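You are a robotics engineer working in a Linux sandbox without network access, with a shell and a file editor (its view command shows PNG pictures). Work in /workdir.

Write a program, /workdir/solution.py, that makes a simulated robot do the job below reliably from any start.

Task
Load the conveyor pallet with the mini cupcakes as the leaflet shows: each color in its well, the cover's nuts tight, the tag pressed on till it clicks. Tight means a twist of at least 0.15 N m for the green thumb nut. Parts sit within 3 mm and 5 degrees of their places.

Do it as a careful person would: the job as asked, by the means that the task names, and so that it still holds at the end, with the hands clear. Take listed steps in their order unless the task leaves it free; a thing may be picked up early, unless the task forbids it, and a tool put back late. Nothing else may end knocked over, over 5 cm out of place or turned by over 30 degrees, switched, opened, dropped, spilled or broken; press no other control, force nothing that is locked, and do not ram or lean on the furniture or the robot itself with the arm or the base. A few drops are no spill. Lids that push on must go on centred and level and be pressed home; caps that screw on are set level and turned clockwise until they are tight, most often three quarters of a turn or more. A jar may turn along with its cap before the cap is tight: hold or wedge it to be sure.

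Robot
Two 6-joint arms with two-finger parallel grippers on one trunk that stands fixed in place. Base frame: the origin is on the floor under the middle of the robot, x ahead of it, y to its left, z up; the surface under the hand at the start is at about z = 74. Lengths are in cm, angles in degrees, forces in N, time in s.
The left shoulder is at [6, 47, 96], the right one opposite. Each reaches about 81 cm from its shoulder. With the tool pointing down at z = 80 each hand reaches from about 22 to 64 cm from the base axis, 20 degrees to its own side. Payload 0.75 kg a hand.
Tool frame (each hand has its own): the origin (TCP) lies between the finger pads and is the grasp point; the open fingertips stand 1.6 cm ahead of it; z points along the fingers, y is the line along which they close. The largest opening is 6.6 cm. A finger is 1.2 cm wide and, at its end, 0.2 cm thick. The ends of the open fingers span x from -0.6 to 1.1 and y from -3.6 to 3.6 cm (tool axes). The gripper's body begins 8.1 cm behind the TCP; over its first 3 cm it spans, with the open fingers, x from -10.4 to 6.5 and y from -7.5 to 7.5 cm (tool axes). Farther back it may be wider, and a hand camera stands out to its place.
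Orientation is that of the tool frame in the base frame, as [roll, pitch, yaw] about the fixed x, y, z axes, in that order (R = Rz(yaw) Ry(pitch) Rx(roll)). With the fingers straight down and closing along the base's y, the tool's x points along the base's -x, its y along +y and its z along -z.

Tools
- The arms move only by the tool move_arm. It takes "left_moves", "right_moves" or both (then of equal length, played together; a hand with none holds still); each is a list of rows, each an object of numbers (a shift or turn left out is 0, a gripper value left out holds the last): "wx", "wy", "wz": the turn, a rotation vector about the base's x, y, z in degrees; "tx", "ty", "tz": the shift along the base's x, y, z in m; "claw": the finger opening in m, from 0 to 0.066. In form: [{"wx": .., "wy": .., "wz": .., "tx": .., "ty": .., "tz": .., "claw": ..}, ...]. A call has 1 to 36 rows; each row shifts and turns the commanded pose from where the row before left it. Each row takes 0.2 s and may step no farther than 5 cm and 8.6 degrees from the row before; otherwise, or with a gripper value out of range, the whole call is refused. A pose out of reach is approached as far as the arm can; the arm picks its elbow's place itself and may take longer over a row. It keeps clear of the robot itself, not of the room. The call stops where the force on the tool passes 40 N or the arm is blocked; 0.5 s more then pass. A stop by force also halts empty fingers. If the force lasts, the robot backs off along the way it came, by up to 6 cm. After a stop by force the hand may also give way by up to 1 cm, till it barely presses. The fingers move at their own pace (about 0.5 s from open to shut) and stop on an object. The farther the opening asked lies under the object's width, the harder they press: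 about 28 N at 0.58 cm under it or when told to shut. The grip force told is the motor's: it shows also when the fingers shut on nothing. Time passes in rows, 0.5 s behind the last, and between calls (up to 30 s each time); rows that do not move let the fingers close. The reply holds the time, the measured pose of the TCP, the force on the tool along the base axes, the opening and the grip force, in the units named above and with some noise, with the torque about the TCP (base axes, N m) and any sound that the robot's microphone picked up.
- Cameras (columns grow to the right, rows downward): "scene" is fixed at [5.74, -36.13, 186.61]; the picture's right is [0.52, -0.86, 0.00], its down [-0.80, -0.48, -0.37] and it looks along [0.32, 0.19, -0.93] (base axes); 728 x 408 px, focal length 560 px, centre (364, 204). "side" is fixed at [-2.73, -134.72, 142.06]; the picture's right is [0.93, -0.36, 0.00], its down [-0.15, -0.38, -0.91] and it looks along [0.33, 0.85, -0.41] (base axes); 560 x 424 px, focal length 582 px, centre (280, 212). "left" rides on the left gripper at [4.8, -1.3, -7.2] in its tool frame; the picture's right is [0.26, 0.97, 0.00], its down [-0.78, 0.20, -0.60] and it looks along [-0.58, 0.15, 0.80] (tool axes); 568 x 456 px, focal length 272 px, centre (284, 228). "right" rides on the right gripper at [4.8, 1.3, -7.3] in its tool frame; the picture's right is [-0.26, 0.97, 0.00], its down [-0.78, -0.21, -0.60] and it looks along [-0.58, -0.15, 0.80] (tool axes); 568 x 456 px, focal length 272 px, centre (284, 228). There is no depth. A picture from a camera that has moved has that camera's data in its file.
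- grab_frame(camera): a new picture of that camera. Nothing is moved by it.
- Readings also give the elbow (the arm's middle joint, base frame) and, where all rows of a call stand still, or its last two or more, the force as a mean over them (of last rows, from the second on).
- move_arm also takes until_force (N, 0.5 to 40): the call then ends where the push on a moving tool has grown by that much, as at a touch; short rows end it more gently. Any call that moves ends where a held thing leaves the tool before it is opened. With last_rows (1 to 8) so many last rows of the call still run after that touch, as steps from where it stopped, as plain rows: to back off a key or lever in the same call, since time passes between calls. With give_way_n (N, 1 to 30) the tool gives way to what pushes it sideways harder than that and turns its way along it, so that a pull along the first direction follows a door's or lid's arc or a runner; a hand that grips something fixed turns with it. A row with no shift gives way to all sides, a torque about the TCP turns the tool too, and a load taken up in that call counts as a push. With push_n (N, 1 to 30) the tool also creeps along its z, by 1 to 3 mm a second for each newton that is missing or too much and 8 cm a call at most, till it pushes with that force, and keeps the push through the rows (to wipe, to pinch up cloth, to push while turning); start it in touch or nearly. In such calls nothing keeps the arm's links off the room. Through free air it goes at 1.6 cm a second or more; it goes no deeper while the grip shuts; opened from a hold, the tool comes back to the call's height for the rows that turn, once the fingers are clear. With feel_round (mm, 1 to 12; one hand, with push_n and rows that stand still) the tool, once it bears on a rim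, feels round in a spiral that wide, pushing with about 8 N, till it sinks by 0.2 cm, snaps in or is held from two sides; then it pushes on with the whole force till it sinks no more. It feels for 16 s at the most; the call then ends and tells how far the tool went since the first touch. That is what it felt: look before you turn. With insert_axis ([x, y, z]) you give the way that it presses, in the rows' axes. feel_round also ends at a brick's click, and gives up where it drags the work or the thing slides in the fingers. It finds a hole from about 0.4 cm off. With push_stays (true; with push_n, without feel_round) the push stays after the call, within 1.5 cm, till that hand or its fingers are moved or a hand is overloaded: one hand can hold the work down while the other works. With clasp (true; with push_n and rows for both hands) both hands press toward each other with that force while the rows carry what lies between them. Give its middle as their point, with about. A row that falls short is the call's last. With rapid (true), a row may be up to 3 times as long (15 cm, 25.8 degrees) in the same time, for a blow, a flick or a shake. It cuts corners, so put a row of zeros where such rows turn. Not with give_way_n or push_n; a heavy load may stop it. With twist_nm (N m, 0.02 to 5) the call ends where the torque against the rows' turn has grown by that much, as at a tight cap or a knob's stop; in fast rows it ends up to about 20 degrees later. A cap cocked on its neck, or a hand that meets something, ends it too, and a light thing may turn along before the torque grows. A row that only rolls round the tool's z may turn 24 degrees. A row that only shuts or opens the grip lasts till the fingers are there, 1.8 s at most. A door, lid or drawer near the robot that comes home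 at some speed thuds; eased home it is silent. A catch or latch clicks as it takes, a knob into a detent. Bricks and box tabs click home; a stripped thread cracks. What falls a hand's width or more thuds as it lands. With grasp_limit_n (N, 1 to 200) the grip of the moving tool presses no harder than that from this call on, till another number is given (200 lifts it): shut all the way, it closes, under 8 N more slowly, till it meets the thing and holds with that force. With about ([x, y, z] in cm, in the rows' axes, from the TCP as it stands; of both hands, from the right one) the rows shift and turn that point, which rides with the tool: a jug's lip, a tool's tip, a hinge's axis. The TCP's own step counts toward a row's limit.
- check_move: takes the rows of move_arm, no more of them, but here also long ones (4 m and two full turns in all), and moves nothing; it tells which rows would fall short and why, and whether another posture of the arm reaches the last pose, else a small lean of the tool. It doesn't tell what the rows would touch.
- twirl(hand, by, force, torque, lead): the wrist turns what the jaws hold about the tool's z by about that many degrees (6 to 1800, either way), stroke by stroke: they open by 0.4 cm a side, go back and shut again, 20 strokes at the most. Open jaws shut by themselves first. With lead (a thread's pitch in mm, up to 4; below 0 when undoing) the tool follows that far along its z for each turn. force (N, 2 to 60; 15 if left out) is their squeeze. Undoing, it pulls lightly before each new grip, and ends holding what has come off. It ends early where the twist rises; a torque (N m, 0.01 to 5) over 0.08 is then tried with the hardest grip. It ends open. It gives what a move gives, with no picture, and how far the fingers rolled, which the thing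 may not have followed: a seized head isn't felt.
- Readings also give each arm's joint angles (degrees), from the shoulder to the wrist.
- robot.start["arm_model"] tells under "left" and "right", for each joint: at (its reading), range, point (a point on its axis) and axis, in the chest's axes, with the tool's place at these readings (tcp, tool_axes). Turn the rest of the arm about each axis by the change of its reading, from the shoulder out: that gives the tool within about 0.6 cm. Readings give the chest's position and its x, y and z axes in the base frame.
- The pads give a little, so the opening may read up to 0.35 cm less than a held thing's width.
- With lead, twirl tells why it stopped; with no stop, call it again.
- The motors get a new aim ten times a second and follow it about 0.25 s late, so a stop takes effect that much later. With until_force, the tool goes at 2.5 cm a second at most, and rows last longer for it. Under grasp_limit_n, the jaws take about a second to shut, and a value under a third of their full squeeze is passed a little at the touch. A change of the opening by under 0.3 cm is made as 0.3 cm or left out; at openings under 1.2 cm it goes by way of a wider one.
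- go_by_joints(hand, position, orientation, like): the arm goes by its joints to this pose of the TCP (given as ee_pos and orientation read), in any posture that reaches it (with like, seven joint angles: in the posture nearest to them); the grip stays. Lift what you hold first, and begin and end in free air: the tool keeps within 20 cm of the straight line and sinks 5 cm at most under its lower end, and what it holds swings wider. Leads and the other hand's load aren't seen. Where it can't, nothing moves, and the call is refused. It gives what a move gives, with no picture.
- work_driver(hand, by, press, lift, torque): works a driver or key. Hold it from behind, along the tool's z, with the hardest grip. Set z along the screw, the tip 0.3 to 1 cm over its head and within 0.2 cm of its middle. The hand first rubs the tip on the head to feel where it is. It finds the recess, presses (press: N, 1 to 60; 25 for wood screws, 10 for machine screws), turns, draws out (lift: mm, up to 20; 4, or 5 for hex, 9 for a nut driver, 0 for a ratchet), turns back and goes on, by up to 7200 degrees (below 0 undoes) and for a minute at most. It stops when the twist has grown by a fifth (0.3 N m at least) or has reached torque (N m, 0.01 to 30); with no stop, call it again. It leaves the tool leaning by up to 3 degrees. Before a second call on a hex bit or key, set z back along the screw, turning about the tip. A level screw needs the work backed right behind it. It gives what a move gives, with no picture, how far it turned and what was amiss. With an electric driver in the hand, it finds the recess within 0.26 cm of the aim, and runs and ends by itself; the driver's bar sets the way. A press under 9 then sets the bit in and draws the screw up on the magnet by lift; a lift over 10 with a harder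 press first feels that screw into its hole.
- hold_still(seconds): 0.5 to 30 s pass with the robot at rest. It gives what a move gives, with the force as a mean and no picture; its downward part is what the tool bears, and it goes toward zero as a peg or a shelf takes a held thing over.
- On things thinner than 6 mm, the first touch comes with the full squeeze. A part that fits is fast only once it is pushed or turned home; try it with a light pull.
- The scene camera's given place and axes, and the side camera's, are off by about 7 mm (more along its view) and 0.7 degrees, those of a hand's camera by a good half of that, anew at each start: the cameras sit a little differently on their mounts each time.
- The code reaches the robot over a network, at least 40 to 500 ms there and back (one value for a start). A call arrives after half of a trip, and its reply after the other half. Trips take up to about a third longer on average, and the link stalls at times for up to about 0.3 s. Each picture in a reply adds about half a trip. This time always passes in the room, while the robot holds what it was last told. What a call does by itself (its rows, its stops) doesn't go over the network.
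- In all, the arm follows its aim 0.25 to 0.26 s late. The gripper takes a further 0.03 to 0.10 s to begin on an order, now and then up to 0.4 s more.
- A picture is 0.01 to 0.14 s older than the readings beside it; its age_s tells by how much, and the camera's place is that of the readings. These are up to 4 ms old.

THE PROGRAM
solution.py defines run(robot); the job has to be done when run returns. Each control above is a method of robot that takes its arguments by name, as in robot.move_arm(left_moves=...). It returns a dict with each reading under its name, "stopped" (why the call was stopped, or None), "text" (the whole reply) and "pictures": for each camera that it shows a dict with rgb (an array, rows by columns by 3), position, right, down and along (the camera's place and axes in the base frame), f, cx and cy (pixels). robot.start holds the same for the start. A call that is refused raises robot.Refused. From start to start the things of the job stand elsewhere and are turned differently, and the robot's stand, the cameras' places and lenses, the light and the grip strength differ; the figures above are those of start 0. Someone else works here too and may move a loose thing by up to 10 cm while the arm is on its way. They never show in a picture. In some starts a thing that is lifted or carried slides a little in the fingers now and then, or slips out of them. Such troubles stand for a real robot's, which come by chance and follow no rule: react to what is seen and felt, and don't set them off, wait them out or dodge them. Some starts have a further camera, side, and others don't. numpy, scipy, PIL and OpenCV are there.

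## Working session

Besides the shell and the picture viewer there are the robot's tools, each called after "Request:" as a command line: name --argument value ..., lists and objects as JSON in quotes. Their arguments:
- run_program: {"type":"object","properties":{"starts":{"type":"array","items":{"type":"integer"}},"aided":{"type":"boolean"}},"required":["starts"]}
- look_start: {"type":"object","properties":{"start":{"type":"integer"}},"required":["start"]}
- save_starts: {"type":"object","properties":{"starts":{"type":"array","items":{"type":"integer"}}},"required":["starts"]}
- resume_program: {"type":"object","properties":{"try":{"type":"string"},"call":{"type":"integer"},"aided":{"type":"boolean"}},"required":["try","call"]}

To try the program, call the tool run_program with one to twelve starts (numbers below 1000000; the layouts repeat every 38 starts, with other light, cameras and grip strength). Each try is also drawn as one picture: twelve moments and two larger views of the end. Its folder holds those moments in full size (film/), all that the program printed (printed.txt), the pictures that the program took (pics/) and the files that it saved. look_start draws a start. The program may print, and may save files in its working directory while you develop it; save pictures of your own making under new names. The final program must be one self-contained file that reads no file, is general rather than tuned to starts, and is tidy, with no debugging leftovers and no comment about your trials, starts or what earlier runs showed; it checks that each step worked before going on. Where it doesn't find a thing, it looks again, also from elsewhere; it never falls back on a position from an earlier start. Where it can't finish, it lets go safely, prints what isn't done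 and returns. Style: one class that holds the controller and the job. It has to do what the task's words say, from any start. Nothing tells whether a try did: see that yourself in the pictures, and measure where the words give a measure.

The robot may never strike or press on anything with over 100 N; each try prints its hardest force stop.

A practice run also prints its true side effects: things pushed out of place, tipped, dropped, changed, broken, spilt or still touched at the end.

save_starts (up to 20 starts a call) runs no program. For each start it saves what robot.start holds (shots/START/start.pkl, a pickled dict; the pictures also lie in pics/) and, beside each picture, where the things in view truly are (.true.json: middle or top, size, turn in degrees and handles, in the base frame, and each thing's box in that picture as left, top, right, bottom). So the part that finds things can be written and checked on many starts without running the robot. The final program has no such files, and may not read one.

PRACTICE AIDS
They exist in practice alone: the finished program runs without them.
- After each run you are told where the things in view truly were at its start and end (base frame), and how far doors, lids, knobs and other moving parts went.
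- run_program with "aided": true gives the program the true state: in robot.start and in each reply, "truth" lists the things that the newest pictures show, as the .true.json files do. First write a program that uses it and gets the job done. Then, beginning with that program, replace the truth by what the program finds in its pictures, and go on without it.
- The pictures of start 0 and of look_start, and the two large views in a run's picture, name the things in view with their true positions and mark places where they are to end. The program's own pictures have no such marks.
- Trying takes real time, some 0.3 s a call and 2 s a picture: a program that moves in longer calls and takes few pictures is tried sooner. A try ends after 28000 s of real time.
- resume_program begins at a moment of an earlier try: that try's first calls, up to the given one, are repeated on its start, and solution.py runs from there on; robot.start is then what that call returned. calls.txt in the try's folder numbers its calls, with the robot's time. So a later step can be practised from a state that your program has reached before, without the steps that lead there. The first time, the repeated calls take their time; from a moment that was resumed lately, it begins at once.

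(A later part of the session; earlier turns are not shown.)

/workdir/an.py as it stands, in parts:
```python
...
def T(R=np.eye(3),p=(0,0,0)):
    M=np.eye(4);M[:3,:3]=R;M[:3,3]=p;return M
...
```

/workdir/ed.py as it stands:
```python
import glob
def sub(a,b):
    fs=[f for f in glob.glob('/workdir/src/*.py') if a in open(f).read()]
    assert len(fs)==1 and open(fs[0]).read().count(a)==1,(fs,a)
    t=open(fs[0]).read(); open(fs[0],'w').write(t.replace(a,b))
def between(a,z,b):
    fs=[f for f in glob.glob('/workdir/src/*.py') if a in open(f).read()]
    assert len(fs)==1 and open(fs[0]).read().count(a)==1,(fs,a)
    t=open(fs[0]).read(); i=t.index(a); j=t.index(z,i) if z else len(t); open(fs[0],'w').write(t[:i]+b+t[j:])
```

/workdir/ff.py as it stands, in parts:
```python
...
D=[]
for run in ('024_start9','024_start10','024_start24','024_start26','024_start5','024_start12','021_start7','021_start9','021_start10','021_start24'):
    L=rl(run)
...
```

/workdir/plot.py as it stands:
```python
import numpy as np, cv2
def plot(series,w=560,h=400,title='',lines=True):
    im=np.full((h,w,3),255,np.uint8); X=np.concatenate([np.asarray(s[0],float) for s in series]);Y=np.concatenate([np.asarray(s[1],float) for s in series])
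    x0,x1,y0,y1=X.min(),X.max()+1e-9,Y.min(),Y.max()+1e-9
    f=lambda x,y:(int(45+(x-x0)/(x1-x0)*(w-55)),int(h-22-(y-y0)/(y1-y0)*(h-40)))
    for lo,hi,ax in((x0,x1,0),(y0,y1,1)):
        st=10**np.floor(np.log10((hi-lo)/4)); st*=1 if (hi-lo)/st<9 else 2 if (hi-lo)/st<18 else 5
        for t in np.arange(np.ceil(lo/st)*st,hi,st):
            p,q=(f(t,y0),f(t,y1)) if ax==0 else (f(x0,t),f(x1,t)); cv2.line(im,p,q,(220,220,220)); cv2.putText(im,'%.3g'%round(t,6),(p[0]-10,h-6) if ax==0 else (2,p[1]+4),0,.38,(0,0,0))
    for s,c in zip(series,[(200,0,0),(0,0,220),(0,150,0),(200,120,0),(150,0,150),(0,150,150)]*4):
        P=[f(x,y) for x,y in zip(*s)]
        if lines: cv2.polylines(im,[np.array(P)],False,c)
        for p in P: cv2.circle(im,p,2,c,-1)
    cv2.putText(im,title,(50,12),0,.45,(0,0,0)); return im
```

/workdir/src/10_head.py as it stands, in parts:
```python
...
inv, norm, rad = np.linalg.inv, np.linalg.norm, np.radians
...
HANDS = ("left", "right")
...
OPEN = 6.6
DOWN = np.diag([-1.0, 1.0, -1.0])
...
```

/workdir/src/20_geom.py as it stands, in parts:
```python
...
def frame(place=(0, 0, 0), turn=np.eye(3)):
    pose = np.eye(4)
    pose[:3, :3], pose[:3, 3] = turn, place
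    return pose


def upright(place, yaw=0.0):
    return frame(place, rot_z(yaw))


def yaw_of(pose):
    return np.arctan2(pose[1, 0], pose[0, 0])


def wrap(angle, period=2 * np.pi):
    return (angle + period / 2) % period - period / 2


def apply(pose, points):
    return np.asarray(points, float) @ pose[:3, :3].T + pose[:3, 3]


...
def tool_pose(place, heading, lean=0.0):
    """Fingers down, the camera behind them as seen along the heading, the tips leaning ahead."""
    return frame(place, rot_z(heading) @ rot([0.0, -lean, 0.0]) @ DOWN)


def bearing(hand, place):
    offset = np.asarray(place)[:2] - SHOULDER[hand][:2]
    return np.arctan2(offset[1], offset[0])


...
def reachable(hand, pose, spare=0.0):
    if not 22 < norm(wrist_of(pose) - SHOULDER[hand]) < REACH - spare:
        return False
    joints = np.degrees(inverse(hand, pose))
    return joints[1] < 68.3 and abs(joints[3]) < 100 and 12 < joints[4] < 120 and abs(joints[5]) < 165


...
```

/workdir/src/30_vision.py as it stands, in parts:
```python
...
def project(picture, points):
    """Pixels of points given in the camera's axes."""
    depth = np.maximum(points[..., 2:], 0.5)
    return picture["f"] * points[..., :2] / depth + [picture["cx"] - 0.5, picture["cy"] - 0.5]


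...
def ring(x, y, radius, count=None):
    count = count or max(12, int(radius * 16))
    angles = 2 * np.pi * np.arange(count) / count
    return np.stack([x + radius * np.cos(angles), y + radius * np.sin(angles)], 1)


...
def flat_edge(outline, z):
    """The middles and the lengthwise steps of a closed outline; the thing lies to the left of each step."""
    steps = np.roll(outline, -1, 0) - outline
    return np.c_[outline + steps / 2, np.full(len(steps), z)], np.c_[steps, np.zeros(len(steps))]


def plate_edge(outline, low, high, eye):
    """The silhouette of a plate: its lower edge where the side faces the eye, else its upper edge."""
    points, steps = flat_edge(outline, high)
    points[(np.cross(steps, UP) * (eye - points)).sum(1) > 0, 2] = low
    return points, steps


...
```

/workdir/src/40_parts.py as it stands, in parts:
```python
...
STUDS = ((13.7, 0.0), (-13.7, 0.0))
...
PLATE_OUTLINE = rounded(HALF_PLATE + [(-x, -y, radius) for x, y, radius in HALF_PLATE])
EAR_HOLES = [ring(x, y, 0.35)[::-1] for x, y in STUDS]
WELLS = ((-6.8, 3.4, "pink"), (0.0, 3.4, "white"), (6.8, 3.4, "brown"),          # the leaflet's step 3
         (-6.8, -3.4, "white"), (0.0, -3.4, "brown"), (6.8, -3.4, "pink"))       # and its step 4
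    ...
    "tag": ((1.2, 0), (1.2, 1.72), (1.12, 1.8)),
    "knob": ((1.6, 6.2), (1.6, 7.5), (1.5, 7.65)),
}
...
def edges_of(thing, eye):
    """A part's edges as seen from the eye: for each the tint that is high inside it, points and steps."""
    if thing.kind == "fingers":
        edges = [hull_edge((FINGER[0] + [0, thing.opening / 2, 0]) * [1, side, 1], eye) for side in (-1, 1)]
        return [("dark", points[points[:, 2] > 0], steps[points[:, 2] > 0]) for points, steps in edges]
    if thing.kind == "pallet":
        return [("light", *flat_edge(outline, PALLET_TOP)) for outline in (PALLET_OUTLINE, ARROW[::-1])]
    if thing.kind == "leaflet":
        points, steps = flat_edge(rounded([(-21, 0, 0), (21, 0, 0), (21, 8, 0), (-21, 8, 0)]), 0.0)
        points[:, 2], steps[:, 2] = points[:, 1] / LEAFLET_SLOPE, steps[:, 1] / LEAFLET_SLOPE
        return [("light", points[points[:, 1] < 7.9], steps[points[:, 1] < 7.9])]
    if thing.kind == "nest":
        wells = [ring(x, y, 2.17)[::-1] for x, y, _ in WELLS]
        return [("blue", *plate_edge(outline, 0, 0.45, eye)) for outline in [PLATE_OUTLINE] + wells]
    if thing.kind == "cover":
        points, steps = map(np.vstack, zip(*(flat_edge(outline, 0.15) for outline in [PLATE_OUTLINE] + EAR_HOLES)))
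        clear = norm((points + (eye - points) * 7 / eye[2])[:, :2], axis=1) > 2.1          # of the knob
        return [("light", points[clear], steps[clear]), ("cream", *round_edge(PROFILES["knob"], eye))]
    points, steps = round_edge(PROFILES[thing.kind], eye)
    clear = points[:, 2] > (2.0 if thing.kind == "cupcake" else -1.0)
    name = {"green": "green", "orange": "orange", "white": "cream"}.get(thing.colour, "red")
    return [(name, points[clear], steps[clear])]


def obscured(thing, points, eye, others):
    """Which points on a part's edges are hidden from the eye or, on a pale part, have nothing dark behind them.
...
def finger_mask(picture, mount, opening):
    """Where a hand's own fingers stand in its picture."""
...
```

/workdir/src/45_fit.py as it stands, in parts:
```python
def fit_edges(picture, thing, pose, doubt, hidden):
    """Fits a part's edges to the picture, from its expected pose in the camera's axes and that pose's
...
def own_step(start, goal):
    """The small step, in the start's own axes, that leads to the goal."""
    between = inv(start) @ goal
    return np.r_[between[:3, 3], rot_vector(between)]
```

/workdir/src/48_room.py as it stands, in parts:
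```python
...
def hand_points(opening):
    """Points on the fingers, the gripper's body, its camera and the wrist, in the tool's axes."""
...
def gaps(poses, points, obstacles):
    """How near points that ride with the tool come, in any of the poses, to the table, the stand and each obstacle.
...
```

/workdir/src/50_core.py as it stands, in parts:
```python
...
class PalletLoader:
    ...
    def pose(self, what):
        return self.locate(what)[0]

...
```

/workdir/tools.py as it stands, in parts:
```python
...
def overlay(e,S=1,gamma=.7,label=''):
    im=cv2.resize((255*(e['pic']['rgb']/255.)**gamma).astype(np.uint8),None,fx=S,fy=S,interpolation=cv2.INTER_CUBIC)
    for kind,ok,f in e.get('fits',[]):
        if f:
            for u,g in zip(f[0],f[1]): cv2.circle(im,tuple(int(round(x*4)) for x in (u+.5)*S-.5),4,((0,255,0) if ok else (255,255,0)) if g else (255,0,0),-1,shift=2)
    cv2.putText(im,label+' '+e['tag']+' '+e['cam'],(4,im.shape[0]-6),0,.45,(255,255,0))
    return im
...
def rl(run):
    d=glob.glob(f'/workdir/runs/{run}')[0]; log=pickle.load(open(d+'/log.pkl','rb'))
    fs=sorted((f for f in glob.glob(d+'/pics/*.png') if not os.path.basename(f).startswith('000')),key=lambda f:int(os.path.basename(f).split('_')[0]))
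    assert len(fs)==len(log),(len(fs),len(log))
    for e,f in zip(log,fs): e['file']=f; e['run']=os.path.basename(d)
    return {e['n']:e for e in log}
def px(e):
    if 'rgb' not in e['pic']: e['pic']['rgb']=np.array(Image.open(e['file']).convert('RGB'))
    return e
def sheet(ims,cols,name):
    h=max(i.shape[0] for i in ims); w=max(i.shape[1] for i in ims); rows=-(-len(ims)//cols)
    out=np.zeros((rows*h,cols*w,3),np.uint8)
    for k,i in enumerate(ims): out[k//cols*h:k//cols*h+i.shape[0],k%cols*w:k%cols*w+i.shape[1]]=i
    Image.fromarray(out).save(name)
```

View /workdir/v/a.png

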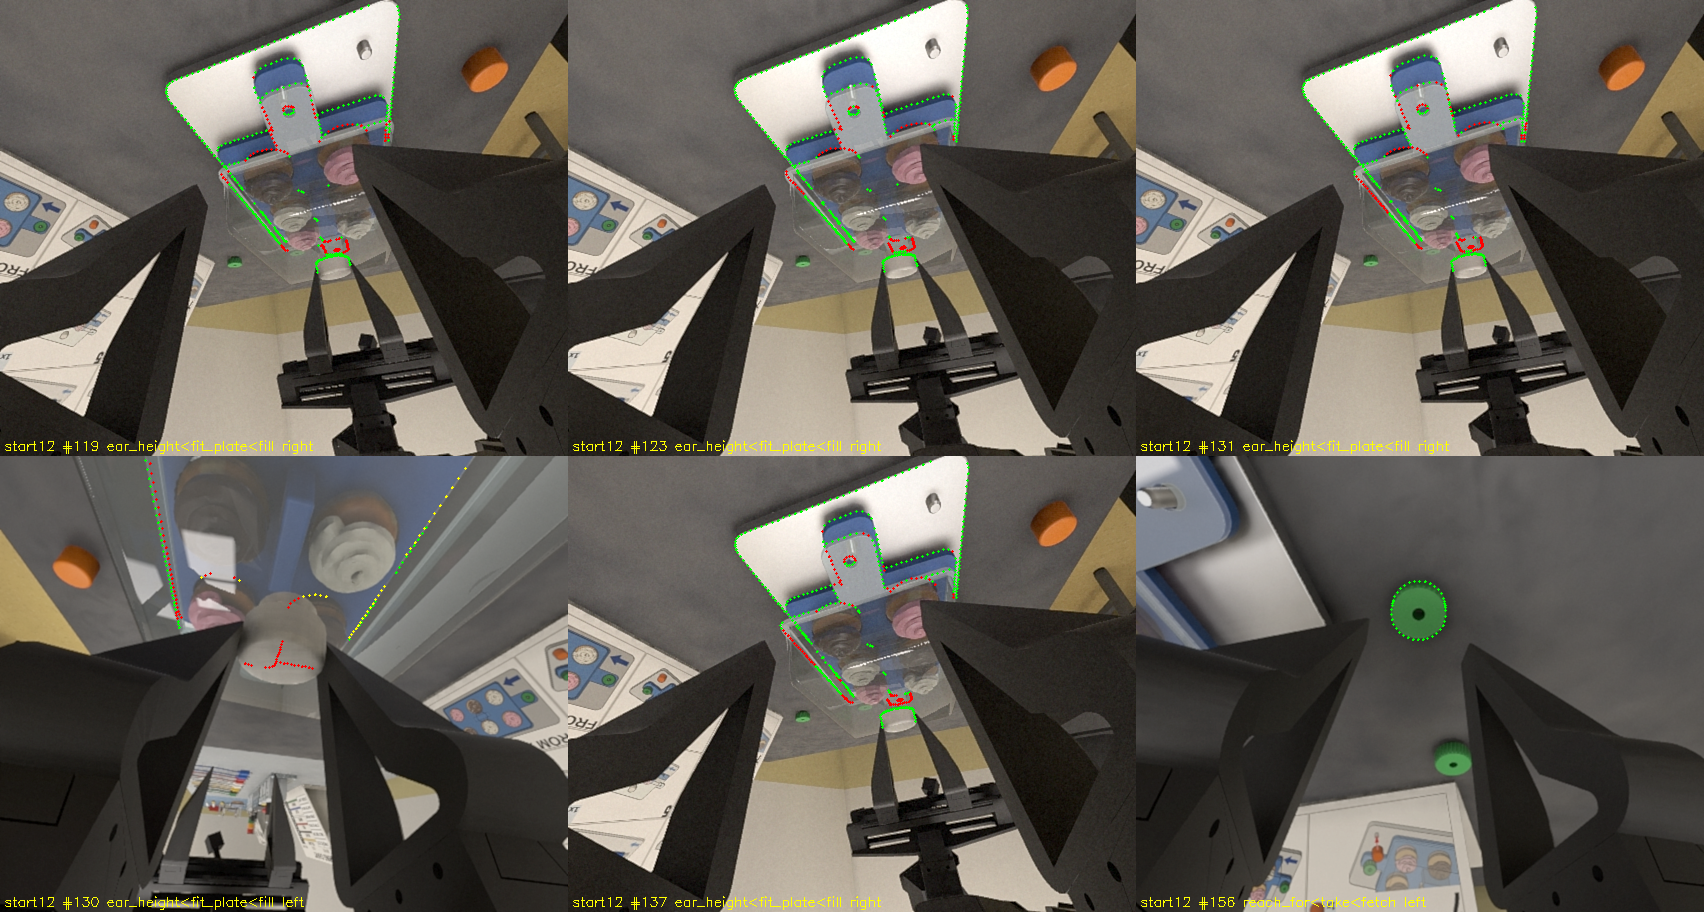

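```bash
cd /workdir && cat refit.py; cat > cb.py <<'E'
from tools import *
def refit(e,kind,P,doubt,k=0):
    t=SimpleNamespace(kind=kind,colour=None); eye=e['eye']; pic=e['pic']; c=e['cam']
    mask=finger_mask(pic,inv(e['tools'][c])@eye,e['opening'][c]) if c in HANDS else np.zeros(pic['rgb'].shape[:2])
    others=[(kk,inv(p)) for kk,cc,p in e['things'] if kk!=kind]
    hid=lambda pts,pix,pose:(mask[tuple(pix.round().astype(int).T[::-1])]>0)|obscured(t,apply(eye@pose,pts),eye[:3,3],others)
    return fit_edges(pic,t,inv(eye)@P,doubt,hid)
if __name__=='__main__':
  ims=[]
  for run in ('024_start26','024_start12','021_start7'):
    L=rl(run)
    for n,e in L.items():
        if e['tag'].startswith('check_seat<fit') and any(f[0]=='cover' for f in e['fits']):
            e=px(e); P=[p for k,c,p in e['things'] if k=='pallet'][0]; C=[p for k,c,p in e['things'] if k=='cover'][0]
            S=P@upright([0,0,2.52],0 if abs(wrap(yaw_of(C)-yaw_of(P)))<1 else np.pi)
            f=refit(e,'cover',S,np.diag(np.r_[.2,.2,.2,rad([2,2,1])]**2)); o=own_step(S,e['eye']@f.pose); sd=np.sqrt(np.diag(inv(f.info+1e-3*np.eye(6))))
            print(run,n,e['cam'],'eye',(inv(S)@e['eye'])[:3,3],o[:3],np.degrees(o[3:]),'sd',sd[:3],np.degrees(sd[3:]),round(f.part,2))
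            e['fits']=[('c',True,(f.edge.pixels,f.good))]; ims.append(overlay(e,3,.8)[:1000,400:1300])
  sheet(ims,3,'v/a.png')
E
python3 cb.py
```

```text
# refit.py out cols kind run:n,n
from tools import *
def refit(e,kind,colour=None,idx=0,step=np.zeros(6),spread=np.r_[.15,.15,.15,rad([.7,.7,.7])]):
    px(e); T=[t for t in e['things'] if t[0]==kind and (colour is None or t[1]==colour)][idx]
    thing=SimpleNamespace(kind=kind,colour=T[1]); others=[(k,inv(p)) for k,c,p in e['things'] if p is not T[2]]
    mask=finger_mask(e['pic'],inv(e['tools'][e['cam']])@e['eye'],e['opening'][e['cam']]) if e['cam'] in HANDS else np.zeros(e['pic']['rgb'].shape[:2],np.uint8)
    hid=lambda points,pixels,pose:(mask[tuple(pixels.round().astype(int).T[::-1])]>0)|obscured(thing,apply(e['eye']@pose,points),e['eye'][:3,3],others)
    P=inv(e['eye'])@T[2]
    f=fit_edges(e['pic'],thing,P@nudge(step),np.diag(spread**2),hid)
    if f: f.off=own_step(P,f.pose)
    return f
if __name__=='__main__':
    import time
    a=sys.argv[1:]; ims=[]
    for x in a[3:]:
        r,ns=x.split(':'); L=rl(r)
        for n in ns.split(','):
            e=L[int(n)]; t=time.time(); f=refit(e,a[2])
            e['fits']=[(a[2],True,f and (f.edge.pixels,f.good))]
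            print(x[:11],n,e['cam'],f and 'p%.2f l%d s%.0f'%(f.part,f.length,f.surprise),f and (f.off*[1,1,1,57,57,57]),'%.1fs'%(time.time()-t))
            ims.append(overlay(e,1,.8,r[-7:]+' #'+n))
    sheet(ims,int(a[1]),a[0])
024_start26 104 right eye [24.32 -8.66 14.6 ] [-0.06  0.02 -0.1 ] [ 0.72  0.63 -0.27] sd [0.06 0.02 0.07] [0.26 0.45 0.15] 0.88
024_start12 154 right eye [26.15 -1.63 15.64] [-0.07  0.06 -0.07] [ 0.42  0.79 -0.49] sd [0.09 0.06 0.05] [0.4  0.4  0.29] 0.73
021_start7 106 left eye [-6.31 -1.1  21.16] [ 0.16 -0.29 -0.06] [-2.7  -0.16  0.12] sd [0.44 0.25 0.81] [1.85 1.43 0.64] 0.81
```

View /workdir/v/a.png

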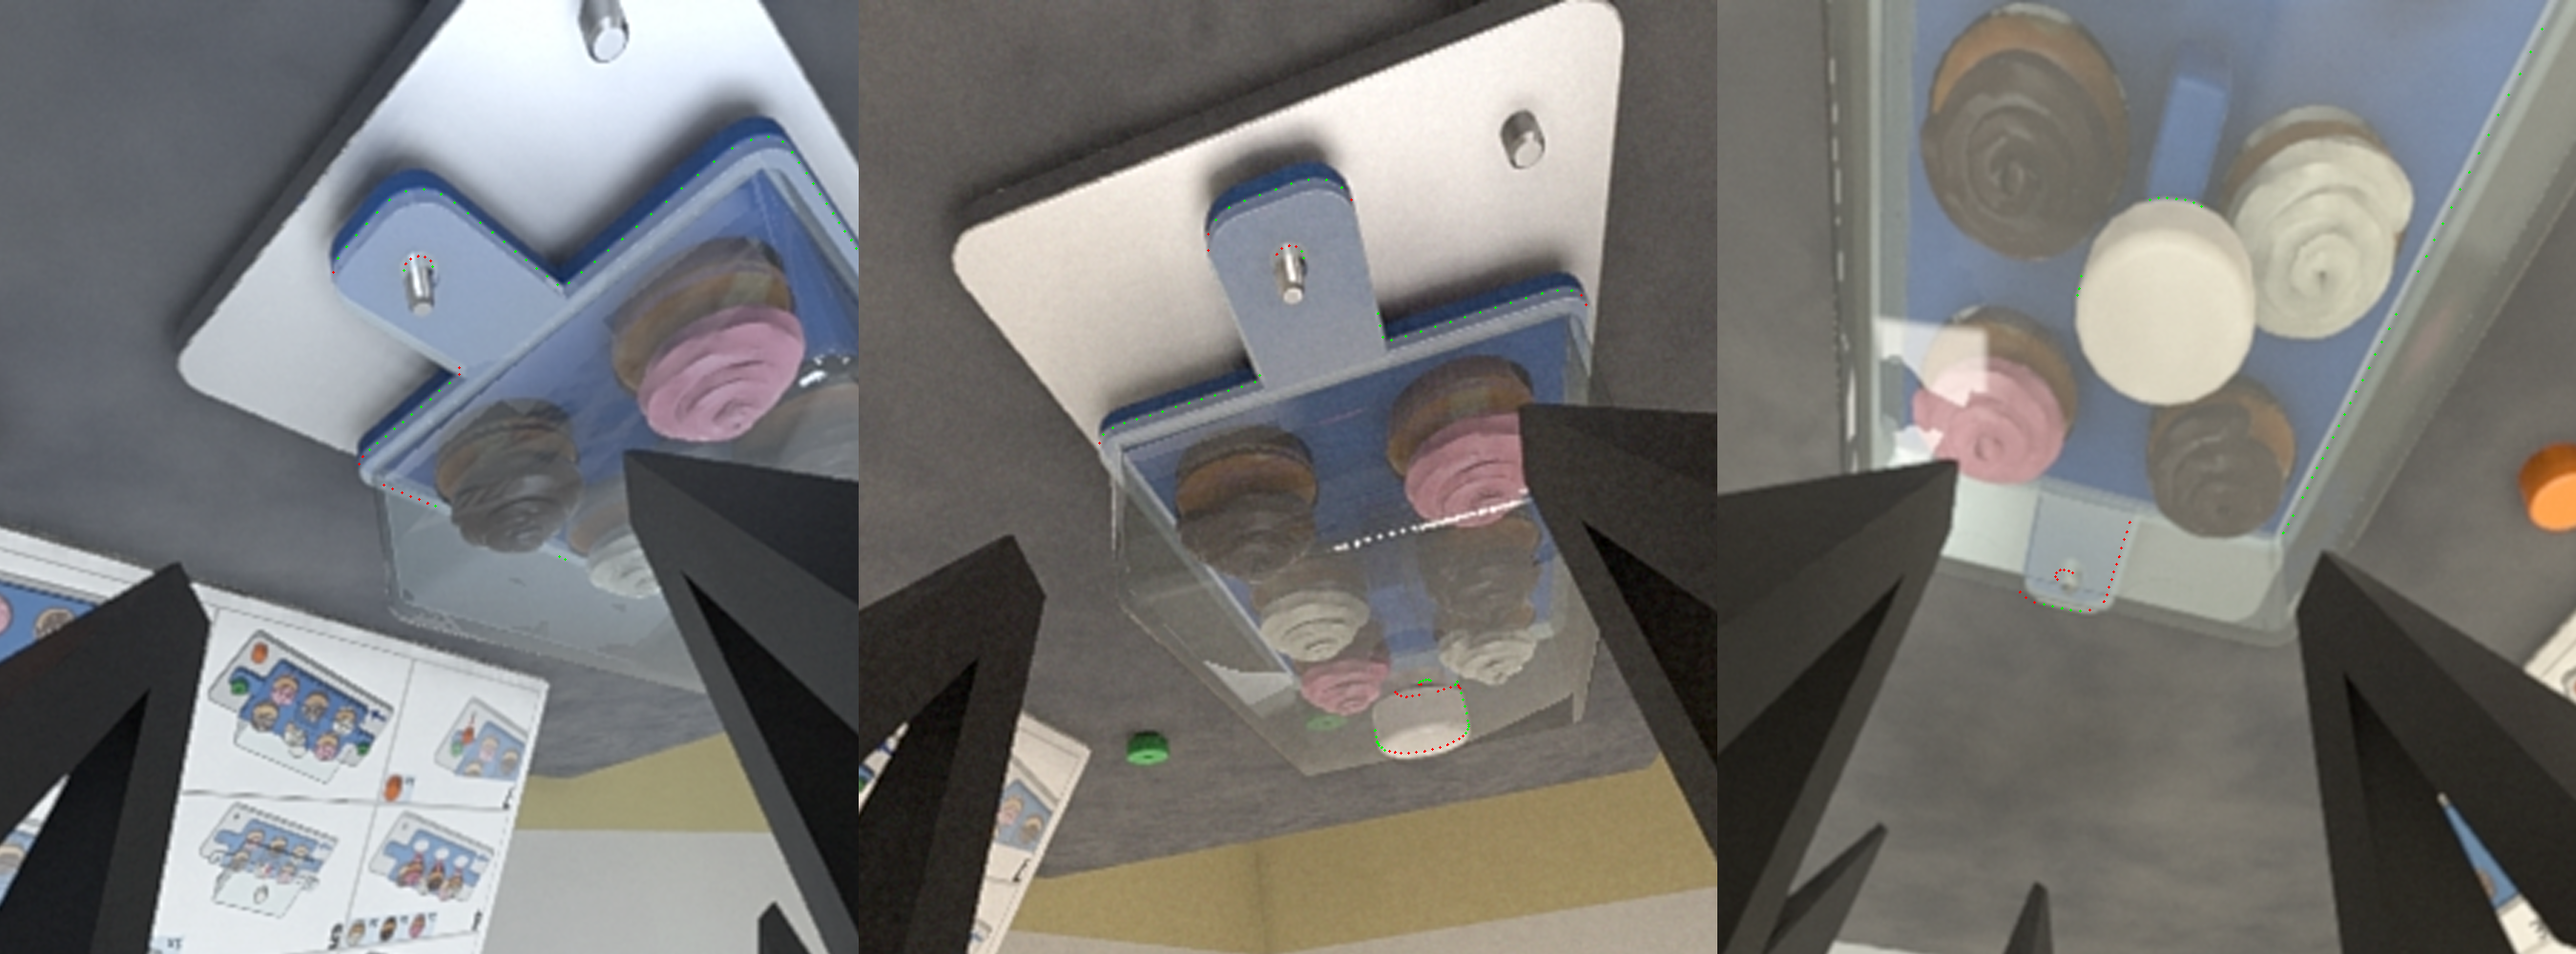

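```bash
cd /workdir && cat > t.py <<'E'
from ed import *
sub('''        points, steps = map(np.vstack, zip(*(flat_edge(outline, 0.15) for outline in [PLATE_OUTLINE] + EAR_HOLES)))
''','''        points, steps = plate_edge(PLATE_OUTLINE, 0, 0.3, eye)
''')
sub('''EAR_HOLES = [ring(x, y, 0.35)[::-1] for x, y in STUDS]
''','')
E
python3 t.py; cat > t.py <<'E'
from cb import *
import tools
ims=[]
def knob(e,S,lab):
    M=inv(e['eye'])@S; eye=inv(M)[:3,3]; c=project(e['pic'],apply(M,[0,0,7])); d=apply(M,[0,0,7])[2]; R=int(2.6*e['pic']['f']/d); k=300/(2*R)
    im=cv2.warpAffine((255*(e['pic']['rgb']/255.)**.8).astype(np.uint8),np.array([[k,0,150-k*c[0]],[0,k,150-k*c[1]]]),(300,300),flags=cv2.INTER_CUBIC)
    for r,z,col in ((1.6,6.2,(255,0,0)),(1.6,7.8,(0,0,255))):
        for p in project(e['pic'],apply(M,np.c_[ring(0,0,r,40),np.full(40,z)])): cv2.circle(im,tuple(((p-c)*k+150).round().astype(int).tolist()),1,col,-1)
    cv2.putText(im,lab,(3,12),0,.45,(255,255,0)); ims.append(im)
for run in ('024_start26','024_start12','021_start7','021_start9','021_start10','021_start24'):
    L=rl(run)
    for n,e in L.items():
        T=[t for t in e['truth'] if 'cover' in t['name']]
        if not T or e['cam'] not in HANDS or not any(f[0]=='cover' for f in e['fits']): continue
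        P=[p for k,c,p in e['things'] if k=='pallet'][0]; C=[p for k,c,p in e['things'] if k=='cover'][0]
        if T[0]['centre'][2]==80.5 and T[0]['tilt']==0:
            knob(px(e),P@upright([0,0,2.52]),run[2:]+' #%d'%n)
        elif T[0]['centre'][2]==77.9 and run[:3]=='024' and n<113:
            knob(px(e),C,run[2:]+' #%d'%n)
sheet(ims,6,'v/a.png')
E
python3 t.py
```

```text
(no output)
```

View /workdir/v/a.png

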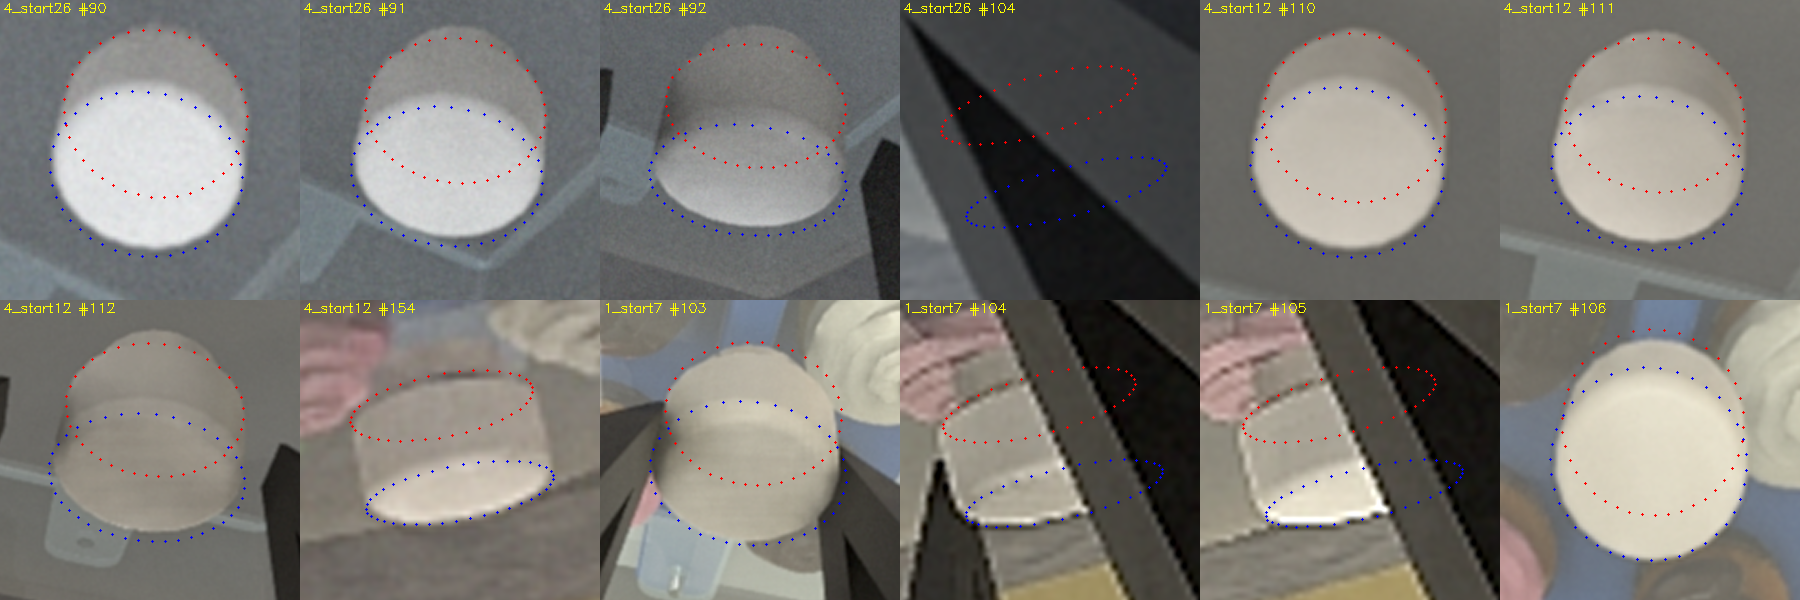

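```bash
cd /workdir && cat > t.py <<'E'
from ed import *
sub('((1.6, 6.2), (1.6, 7.5), (1.5, 7.65))','((1.6, 6.2), (1.6, 7.66), (1.47, 7.8))')
E
python3 t.py; cat > cb2.py <<'E'
from cb import *
import tools
ims=[]
for run in sys.argv[1:] or ('024_start26','024_start12','021_start7','021_start10'):
    L=rl(run)
    for n,e in L.items():
        T=[t for t in e['truth'] if 'cover' in t['name']]; TP=[t for t in e['truth'] if 'pallet' in t['name'] and 'leaf' not in t['name']]
        if not T or e['cam'] not in HANDS or not any(f[0]=='cover' for f in e['fits']): continue
        P=[p for k,c,p in e['things'] if k=='pallet'][0]; C=[p for k,c,p in e['things'] if k=='cover'][0]; T=T[0]
        over=TP and T['centre'][2]>80.4 and abs(T['centre'][1]-P[1,3])<3
        if over and (inv(P)@e['eye'])[0,3]**2<200: continue
        f=refit(px(e),'cover',C,np.diag(np.r_[.3,.3,.3,rad([2.5,2.5,1.5])]**2))
        if not f: continue
        W=e['eye']@f.pose; sd=np.sqrt(np.diag(inv(f.info+1e-3*np.eye(6))))
        R=inv(P)@W if over else W
        off=(inv(P)[:3,:3]@(apply(W,[0,0,3.9])-T['centre']-(apply(P,[0,0,1.9])-TP[0]['centre']))) if over else apply(W,[0,0,3.9])[2]-T['centre'][2]
        print(run[2:],n,e['tag'][:8],e['cam'][0],'p%.2f'%f.part,'off',np.round(off,2),'tilt',np.degrees([R[2,0],R[2,1]] if not over else [R[0,2],R[1,2]]).round(1),'true',T['tilt'],'%.1f'%(T['centre'][2]-3.9-T['foot_top_z'][0]),'sd',np.degrees(sd[3:5]).round(1))
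E
python3 cb2.py
```

```text
4_start26 90 reach_fo l p0.93 off -0.06 tilt [-0.3 -0.2] true 0 0.0 sd [0.1 0.1]
4_start26 91 reach_fo l p0.92 off -0.13 tilt [-0.2 -0.1] true 0 0.0 sd [0.1 0.1]
4_start26 92 reach_fo l p0.78 off -0.13 tilt [-0.2 -0.2] true 0 0.0 sd [0.1 0.2]
4_start26 93 watch<ta l p0.81 off -0.13 tilt [ 0.  -0.2] true 0 -0.0 sd [0.1 0.2]
4_start26 95 ear_heig r p0.96 off [ 0.14  0.09 -0.07] tilt [0.1 0.5] true 0 0.1 sd [1.8 2.5]
4_start26 97 ear_heig r p1.00 off [ 0.03  0.09 -0.14] tilt [0.7 0.2] true 1 0.2 sd [0.2 0.3]
4_start26 99 ear_heig r p0.99 off [-0.04  0.03 -0.23] tilt [-0.4  0. ] true 0 0.2 sd [0.2 0.3]
4_start26 101 ear_heig r p0.98 off [-0.01  0.08 -0.15] tilt [-1.1  0.2] true 1 0.3 sd [0.2 0.4]
4_start26 103 ear_heig r p0.94 off [-0.11  0.05 -0.5 ] tilt [-1.2 -1.1] true 0 0.1 sd [0.2 0.5]
4_start26 104 check_se r p0.98 off [ 0.06  0.08 -0.16] tilt [ 0.2 -0.4] true 0 0.0 sd [0.2 0.4]
4_start12 110 reach_fo l p0.98 off -0.1 tilt [-0.1  0.1] true 0 0.0 sd [0.1 0.1]
4_start12 111 reach_fo l p0.87 off -0.11 tilt [-0.1  0.1] true 0 0.0 sd [0.1 0.1]
4_start12 112 reach_fo l p0.90 off -0.11 tilt [-0.2  0.1] true 0 0.0 sd [0.1 0.1]
4_start12 113 watch<ta l p0.89 off -0.16 tilt [-0.6  0.4] true 1 0.3 sd [0.1 0.1]
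4_start12 115 ear_heig r p0.80 off [ 0.12 -0.3   0.1 ] tilt [0.4 1.7] true 0 0.0 sd [0.6 0.5]
4_start12 117 ear_heig r p0.76 off [-0.16 -0.09 -0.06] tilt [1.4 1.5] true 2 0.5 sd [0.3 0.2]
4_start12 119 ear_heig r p0.68 off [ 0.07 -0.17  0.03] tilt [1.  0.7] true 2 0.4 sd [0.3 0.2]
4_start12 121 ear_heig r p0.76 off [ 0.18 -0.17  0.04] tilt [ 3.2 -1.2] true 4 1.1 sd [0.3 0.4]
4_start12 123 ear_heig r p0.74 off [-0.03 -0.15  0.01] tilt [0.6 0.6] true 2 0.4 sd [0.3 0.3]
4_start12 125 ear_heig r p0.74 off [ 0.35 -0.15 -0.07] tilt [-0.5 -1.6] true 3 0.8 sd [0.3 0.2]
4_start12 127 ear_heig r p0.67 off [ 0.11 -0.19  0.03] tilt [0.4 0.1] true 3 0.4 sd [0.3 0.2]
4_start12 129 ear_heig r p0.75 off [-0.15 -0.11 -0.07] tilt [ 0.  -0.5] true 3 0.5 sd [0.3 0.2]
4_start12 131 ear_heig r p0.64 off [-0.13 -0.06 -0.09] tilt [0.5 0.2] true 3 0.6 sd [0.3 0.2]
4_start12 133 ear_heig r p0.71 off [-0.1  -0.12 -0.02] tilt [-0.  -0.3] true 3 0.5 sd [0.3 0.2]
4_start12 135 ear_heig r p0.74 off [-0.18 -0.15 -0.07] tilt [0.4 0.1] true 3 0.5 sd [0.3 0.2]
4_start12 137 ear_heig r p0.66 off [-0.1  -0.09 -0.06] tilt [-0.1 -0.6] true 4 0.5 sd [0.3 0.2]
4_start12 138 withdraw l p0.72 off -0.08 tilt [-0.8  2.9] true 3 0.6 sd [0.1 0.2]
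4_start12 140 reach_fo l p0.97 off -0.07 tilt [-0.1  0.1] true 0 0.0 sd [0.1 0.1]
4_start12 141 reach_fo l p0.86 off -0.11 tilt [-0.1  0.1] true 0 0.0 sd [0.1 0.1]
4_start12 142 reach_fo l p0.89 off -0.13 tilt [-0.1  0.1] true 0 0.0 sd [0.1 0.1]
4_start12 143 watch<ta l p0.84 off -0.05 tilt [-0.5  0.4] true 1 0.2 sd [0.1 0.1]
4_start12 145 ear_heig r p0.89 off [-0.5  -0.17 -0.43] tilt [ 0.8 -0.4] true 0 0.2 sd [0.3 0.2]
4_start12 147 ear_heig r p0.67 off [ 0.05 -0.1  -0.11] tilt [-0.6  0.5] true 1 0.2 sd [0.2 0.2]
4_start12 149 ear_heig r p0.89 off [ 0.11  0.02 -0.03] tilt [-0.9 -0.4] true 1 0.3 sd [0.2 0.2]
4_start12 151 ear_heig r p0.75 off [ 0.28 -0.07  0.02] tilt [ 0.1 -1.4] true 0 0.1 sd [0.3 0.3]
4_start12 153 ear_heig r p0.87 off [ 0.08  0.08 -0.19] tilt [-0.1 -0. ] true 0 0.1 sd [0.4 0.5]
4_start12 154 check_se r p0.87 off [-0.02  0.11 -0.11] tilt [ 0.3 -0.3] true 0 0.0 sd [0.4 0.6]
1_start7 91 reach_fo l p1.00 off -0.12 tilt [-0.3 -0.1] true 0 0.0 sd [0.1 0.1]
1_start7 92 reach_fo l p0.97 off -0.14 tilt [-0.3 -0.1] true 0 0.0 sd [0.1 0.1]
1_start7 93 reach_fo l p0.92 off -0.13 tilt [-0.2 -0.1] true 0 0.0 sd [0.1 0.1]
1_start7 94 watch<ta l p0.91 off -0.14 tilt [-0.5  0.4] true 1 0.1 sd [0.1 0.1]
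1_start7 96 ear_heig r p1.00 off [ 0.09 -0.08 -0.12] tilt [-0.3 -0.1] true 0 0.1 sd [1.1 0.4]
1_start7 98 ear_heig r p0.89 off [-0.07  0.02 -0.28] tilt [-0.4 -0.3] true 0 0.2 sd [0.2 0.3]
1_start7 100 ear_heig r p0.91 off [ 0.05 -0.04 -0.12] tilt [-0.5  0.2] true 0 0.2 sd [0.3 0.3]
1_start7 102 ear_heig r p0.98 off [-0.03  0.05 -0.23] tilt [ 0.  -0.2] true 0 0.1 sd [0.2 0.4]
1_start7 104 ear_heig r p0.97 off [ 0.03 -0.   -0.12] tilt [-0.3 -0.2] true 0 0.0 sd [0.2 0.4]
1_start7 105 fit_plat r p0.97 off [ 0.03 -0.01 -0.14] tilt [-0.4 -0.2] true 0 0.0 sd [0.2 0.4]
1_start10 95 reach_fo l p1.00 off -0.1 tilt [-0.   0.2] true 0 0.0 sd [0.2 0.1]
1_start10 96 reach_fo l p0.98 off -0.12 tilt [-0.   0.1] true 0 0.0 sd [0.1 0.1]
1_start10 97 reach_fo l p0.88 off -0.12 tilt [-0.1  0.1] true 0 0.0 sd [0.1 0.1]
1_start10 98 watch<ta l p0.85 off -0.23 tilt [-0.3  0.6] true 0 0.2 sd [0.1 0.1]
1_start10 100 withdraw l p0.84 off -0.2 tilt [ 0.9 -0.8] true 2 0.5 sd [0.1 0.1]
1_start10 102 reach_fo l p1.00 off -0.1 tilt [-0.1  0.2] true 0 0.0 sd [0.2 0.1]
1_start10 103 reach_fo l p0.98 off -0.11 tilt [-0.1  0.2] true 0 0.0 sd [0.1 0.1]
1_start10 104 reach_fo l p0.87 off -0.11 tilt [-0.1  0.1] true 0 0.0 sd [0.1 0.1]
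1_start10 106 reach_fo l p1.00 off -0.11 tilt [-0.   0.2] true 0 0.0 sd [0.2 0.1]
1_start10 107 reach_fo l p0.97 off -0.12 tilt [-0.1  0.1] true 0 0.0 sd [0.1 0.1]
1_start10 108 reach_fo l p0.86 off -0.12 tilt [-0.1  0.1] true 0 0.0 sd [0.1 0.1]
1_start10 109 watch<ta l p0.83 off -0.14 tilt [-0.   0.2] true 0 0.0 sd [0.1 0.1]
1_start10 111 ear_heig r p0.95 off [ 0.09  0.01 -0.11] tilt [0.5 0.6] true 1 0.2 sd [0.3 0.2]
1_start10 113 withdraw l p0.84 off -0.21 tilt [0.1 0.1] true 0 0.1 sd [0.1 0.1]
```

```bash
cd /workdir && cat > t.py <<'E'
from ed import *
sub('((1.6, 6.2), (1.6, 7.66), (1.47, 7.8))','((1.6, 6.1), (1.6, 7.55), (1.47, 7.68))')
sub('plate_edge(PLATE_OUTLINE, 0, 0.3, eye)','plate_edge(PLATE_OUTLINE, 0, 0.18, eye)')
E
python3 t.py; python3 cb2.py 024_start26 021_start7 | cut -c1-110; cat > t.py <<'E'
from tools import *
L=rl('024_start12'); e=L[115]; print({h:(t[:3,3],Rotation.from_matrix(t[:3,:3]@DOWN).as_euler('ZYX',degrees=True)) for h,t in e['tools'].items()},e['eye'][:3,3])
hand='right'; P=[p for k,c,p in e['things'] if k=='pallet'][0]; target=apply(P,[13.7,0,3.8])
ray=inv(e['tools'][hand])@e['eye']@[*(19*np.array([0,-.4,.92])),1]
obs=[(k,p) for k,c,p in e['things'] if k!='cover']+[('hand',e['tools']['left'])]
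for lean in (25,33,41):
  for swing in (-50,-25,0,25,50):
    turn=tool_pose((0,0,0),bearing(hand,target)+rad(swing),rad(lean))[:3,:3]; pose=frame(target-turn@ray[:3],turn)
    print(lean,swing,pose[:3,3],reachable(hand,pose,.3),gaps([pose],hand_points(OPEN),obs),(inv(P)@pose@inv(e['tools'][hand])@e['eye'])[:3,3])
E
python3 t.py
```

```text
4_start26 90 reach_fo l p0.93 off 0.05 tilt [-0.3 -0.2] true 0 0.0 sd [0.1 0.1]
4_start26 91 reach_fo l p0.92 off -0.01 tilt [-0.2 -0.1] true 0 0.0 sd [0.1 0.1]
4_start26 92 reach_fo l p0.79 off -0.01 tilt [-0.2 -0.2] true 0 0.0 sd [0.1 0.2]
4_start26 93 watch<ta l p0.84 off -0.02 tilt [ 0.  -0.2] true 0 -0.0 sd [0.1 0.2]
4_start26 95 ear_heig r p0.91 off [ 0.14  0.23 -0.06] tilt [0.1 0.3] true 0 0.1 sd [1.9 2.5]
4_start26 97 ear_heig r p1.00 off [ 0.04  0.1  -0.1 ] tilt [ 0.7 -0. ] true 1 0.2 sd [0.2 0.3]
4_start26 99 ear_heig r p0.97 off [-0.02  0.03 -0.19] tilt [-0.3 -0.2] true 0 0.2 sd [0.2 0.3]
4_start26 101 ear_heig r p0.98 off [-0.    0.09 -0.1 ] tilt [-1. -0.] true 1 0.3 sd [0.2 0.4]
4_start26 103 ear_heig r p0.90 off [-0.09  0.04 -0.41] tilt [-0.9 -1.4] true 0 0.1 sd [0.2 0.5]
4_start26 104 check_se r p0.97 off [ 0.07  0.08 -0.12] tilt [ 0.2 -0.6] true 0 0.0 sd [0.2 0.4]
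1_start7 91 reach_fo l p1.00 off -0.01 tilt [-0.3 -0.1] true 0 0.0 sd [0.1 0.1]
1_start7 92 reach_fo l p0.97 off -0.02 tilt [-0.3 -0.1] true 0 0.0 sd [0.1 0.1]
1_start7 93 reach_fo l p0.92 off -0.01 tilt [-0.2 -0.1] true 0 0.0 sd [0.1 0.1]
1_start7 94 watch<ta l p0.91 off -0.02 tilt [-0.5  0.4] true 1 0.1 sd [0.1 0.1]
1_start7 96 ear_heig r p0.98 off [ 0.12 -0.01 -0.06] tilt [-0.2 -0.1] true 0 0.1 sd [1.2 0.4]
1_start7 98 ear_heig r p0.91 off [-0.03  0.02 -0.23] tilt [-0.4 -0.5] true 0 0.2 sd [0.2 0.3]
1_start7 100 ear_heig r p0.88 off [ 0.09 -0.04 -0.07] tilt [-0.6 -0. ] true 0 0.2 sd [0.3 0.3]
1_start7 102 ear_heig r p0.95 off [ 0.04  0.09 -0.25] tilt [-0.6 -0.7] true 0 0.1 sd [0.2 0.5]
1_start7 104 ear_heig r p0.96 off [ 0.05  0.   -0.07] tilt [-0.2 -0.3] true 0 0.0 sd [0.2 0.4]
1_start7 105 fit_plat r p0.96 off [ 0.05 -0.   -0.08] tilt [-0.3 -0.4] true 0 0.0 sd [0.2 0.4]
{'left': (array([43.69, -3.32, 91.33]), array([-88.33, -17.83,  -0.36])), 'right': (array([ 44.06, -21.94,  87.8 ]), array([ 88.29, -28.99,   0.2 ]))} [ 42.35 -29.43  92.03]
25 -50 [ 39.49 -16.37  88.11] True [12.22 15.36 29.25 -1.1 ] [  9.93 -11.06  18.86]
25 -25 [ 39.67 -18.27  88.11] True [12.22 15.56 29.15 -0.58] [ 14.95 -11.61  18.86]
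25 0 [ 40.64 -19.92  88.11] True [12.22 16.55 28.08 -0.65] [19.74 -9.99 18.87]
25 25 [ 42.21 -21.    88.11] True [12.22 17.6  23.47 -0.05] [23.4  -6.49 18.87]
25 50 [ 44.1  -21.31  88.11] True [12.22 20.22 21.1   0.91] [25.23 -1.78 18.87]
33 -50 [ 38.12 -16.09  87.39] True [11.53 12.59 -0.85] [  9.48 -12.99  17.09]
33 -25 [ 38.32 -18.6   87.39] True [11.53 12.82  0.29] [ 15.37 -13.55  17.1 ]
33 0 [ 39.55 -20.78  87.39] True [11.53 14.7  30.5   1.66] [ 20.94 -11.57  17.1 ]
33 25 [ 41.59 -22.24  87.39] True [11.53 16.36 23.75 11.37] [25.15 -7.43 17.11]
33 50 [ 44.06 -22.71  87.39] True [11.53 19.78 20.9 ] [27.21 -1.89 17.11]
41 -50 [ 36.87 -15.84  86.49] True [10.68  9.61 -0.2 ] [  9.1  -14.67  15.07]
41 -25 [ 37.07 -18.89  86.49] True [10.68  9.82  2.22] [ 15.73 -15.23  15.07]
41 0 [ 38.55 -21.58  86.49] False [10.68 12.38 10.44] [ 21.97 -12.95  15.08]
41 25 [ 41.02 -23.39  86.49] True [10.68 15.18 23.96] [26.67 -8.23 15.09]
41 50 [ 44.02 -23.99  86.49] True [10.68 19.35 20.78] [28.93 -1.98 15.09]
```

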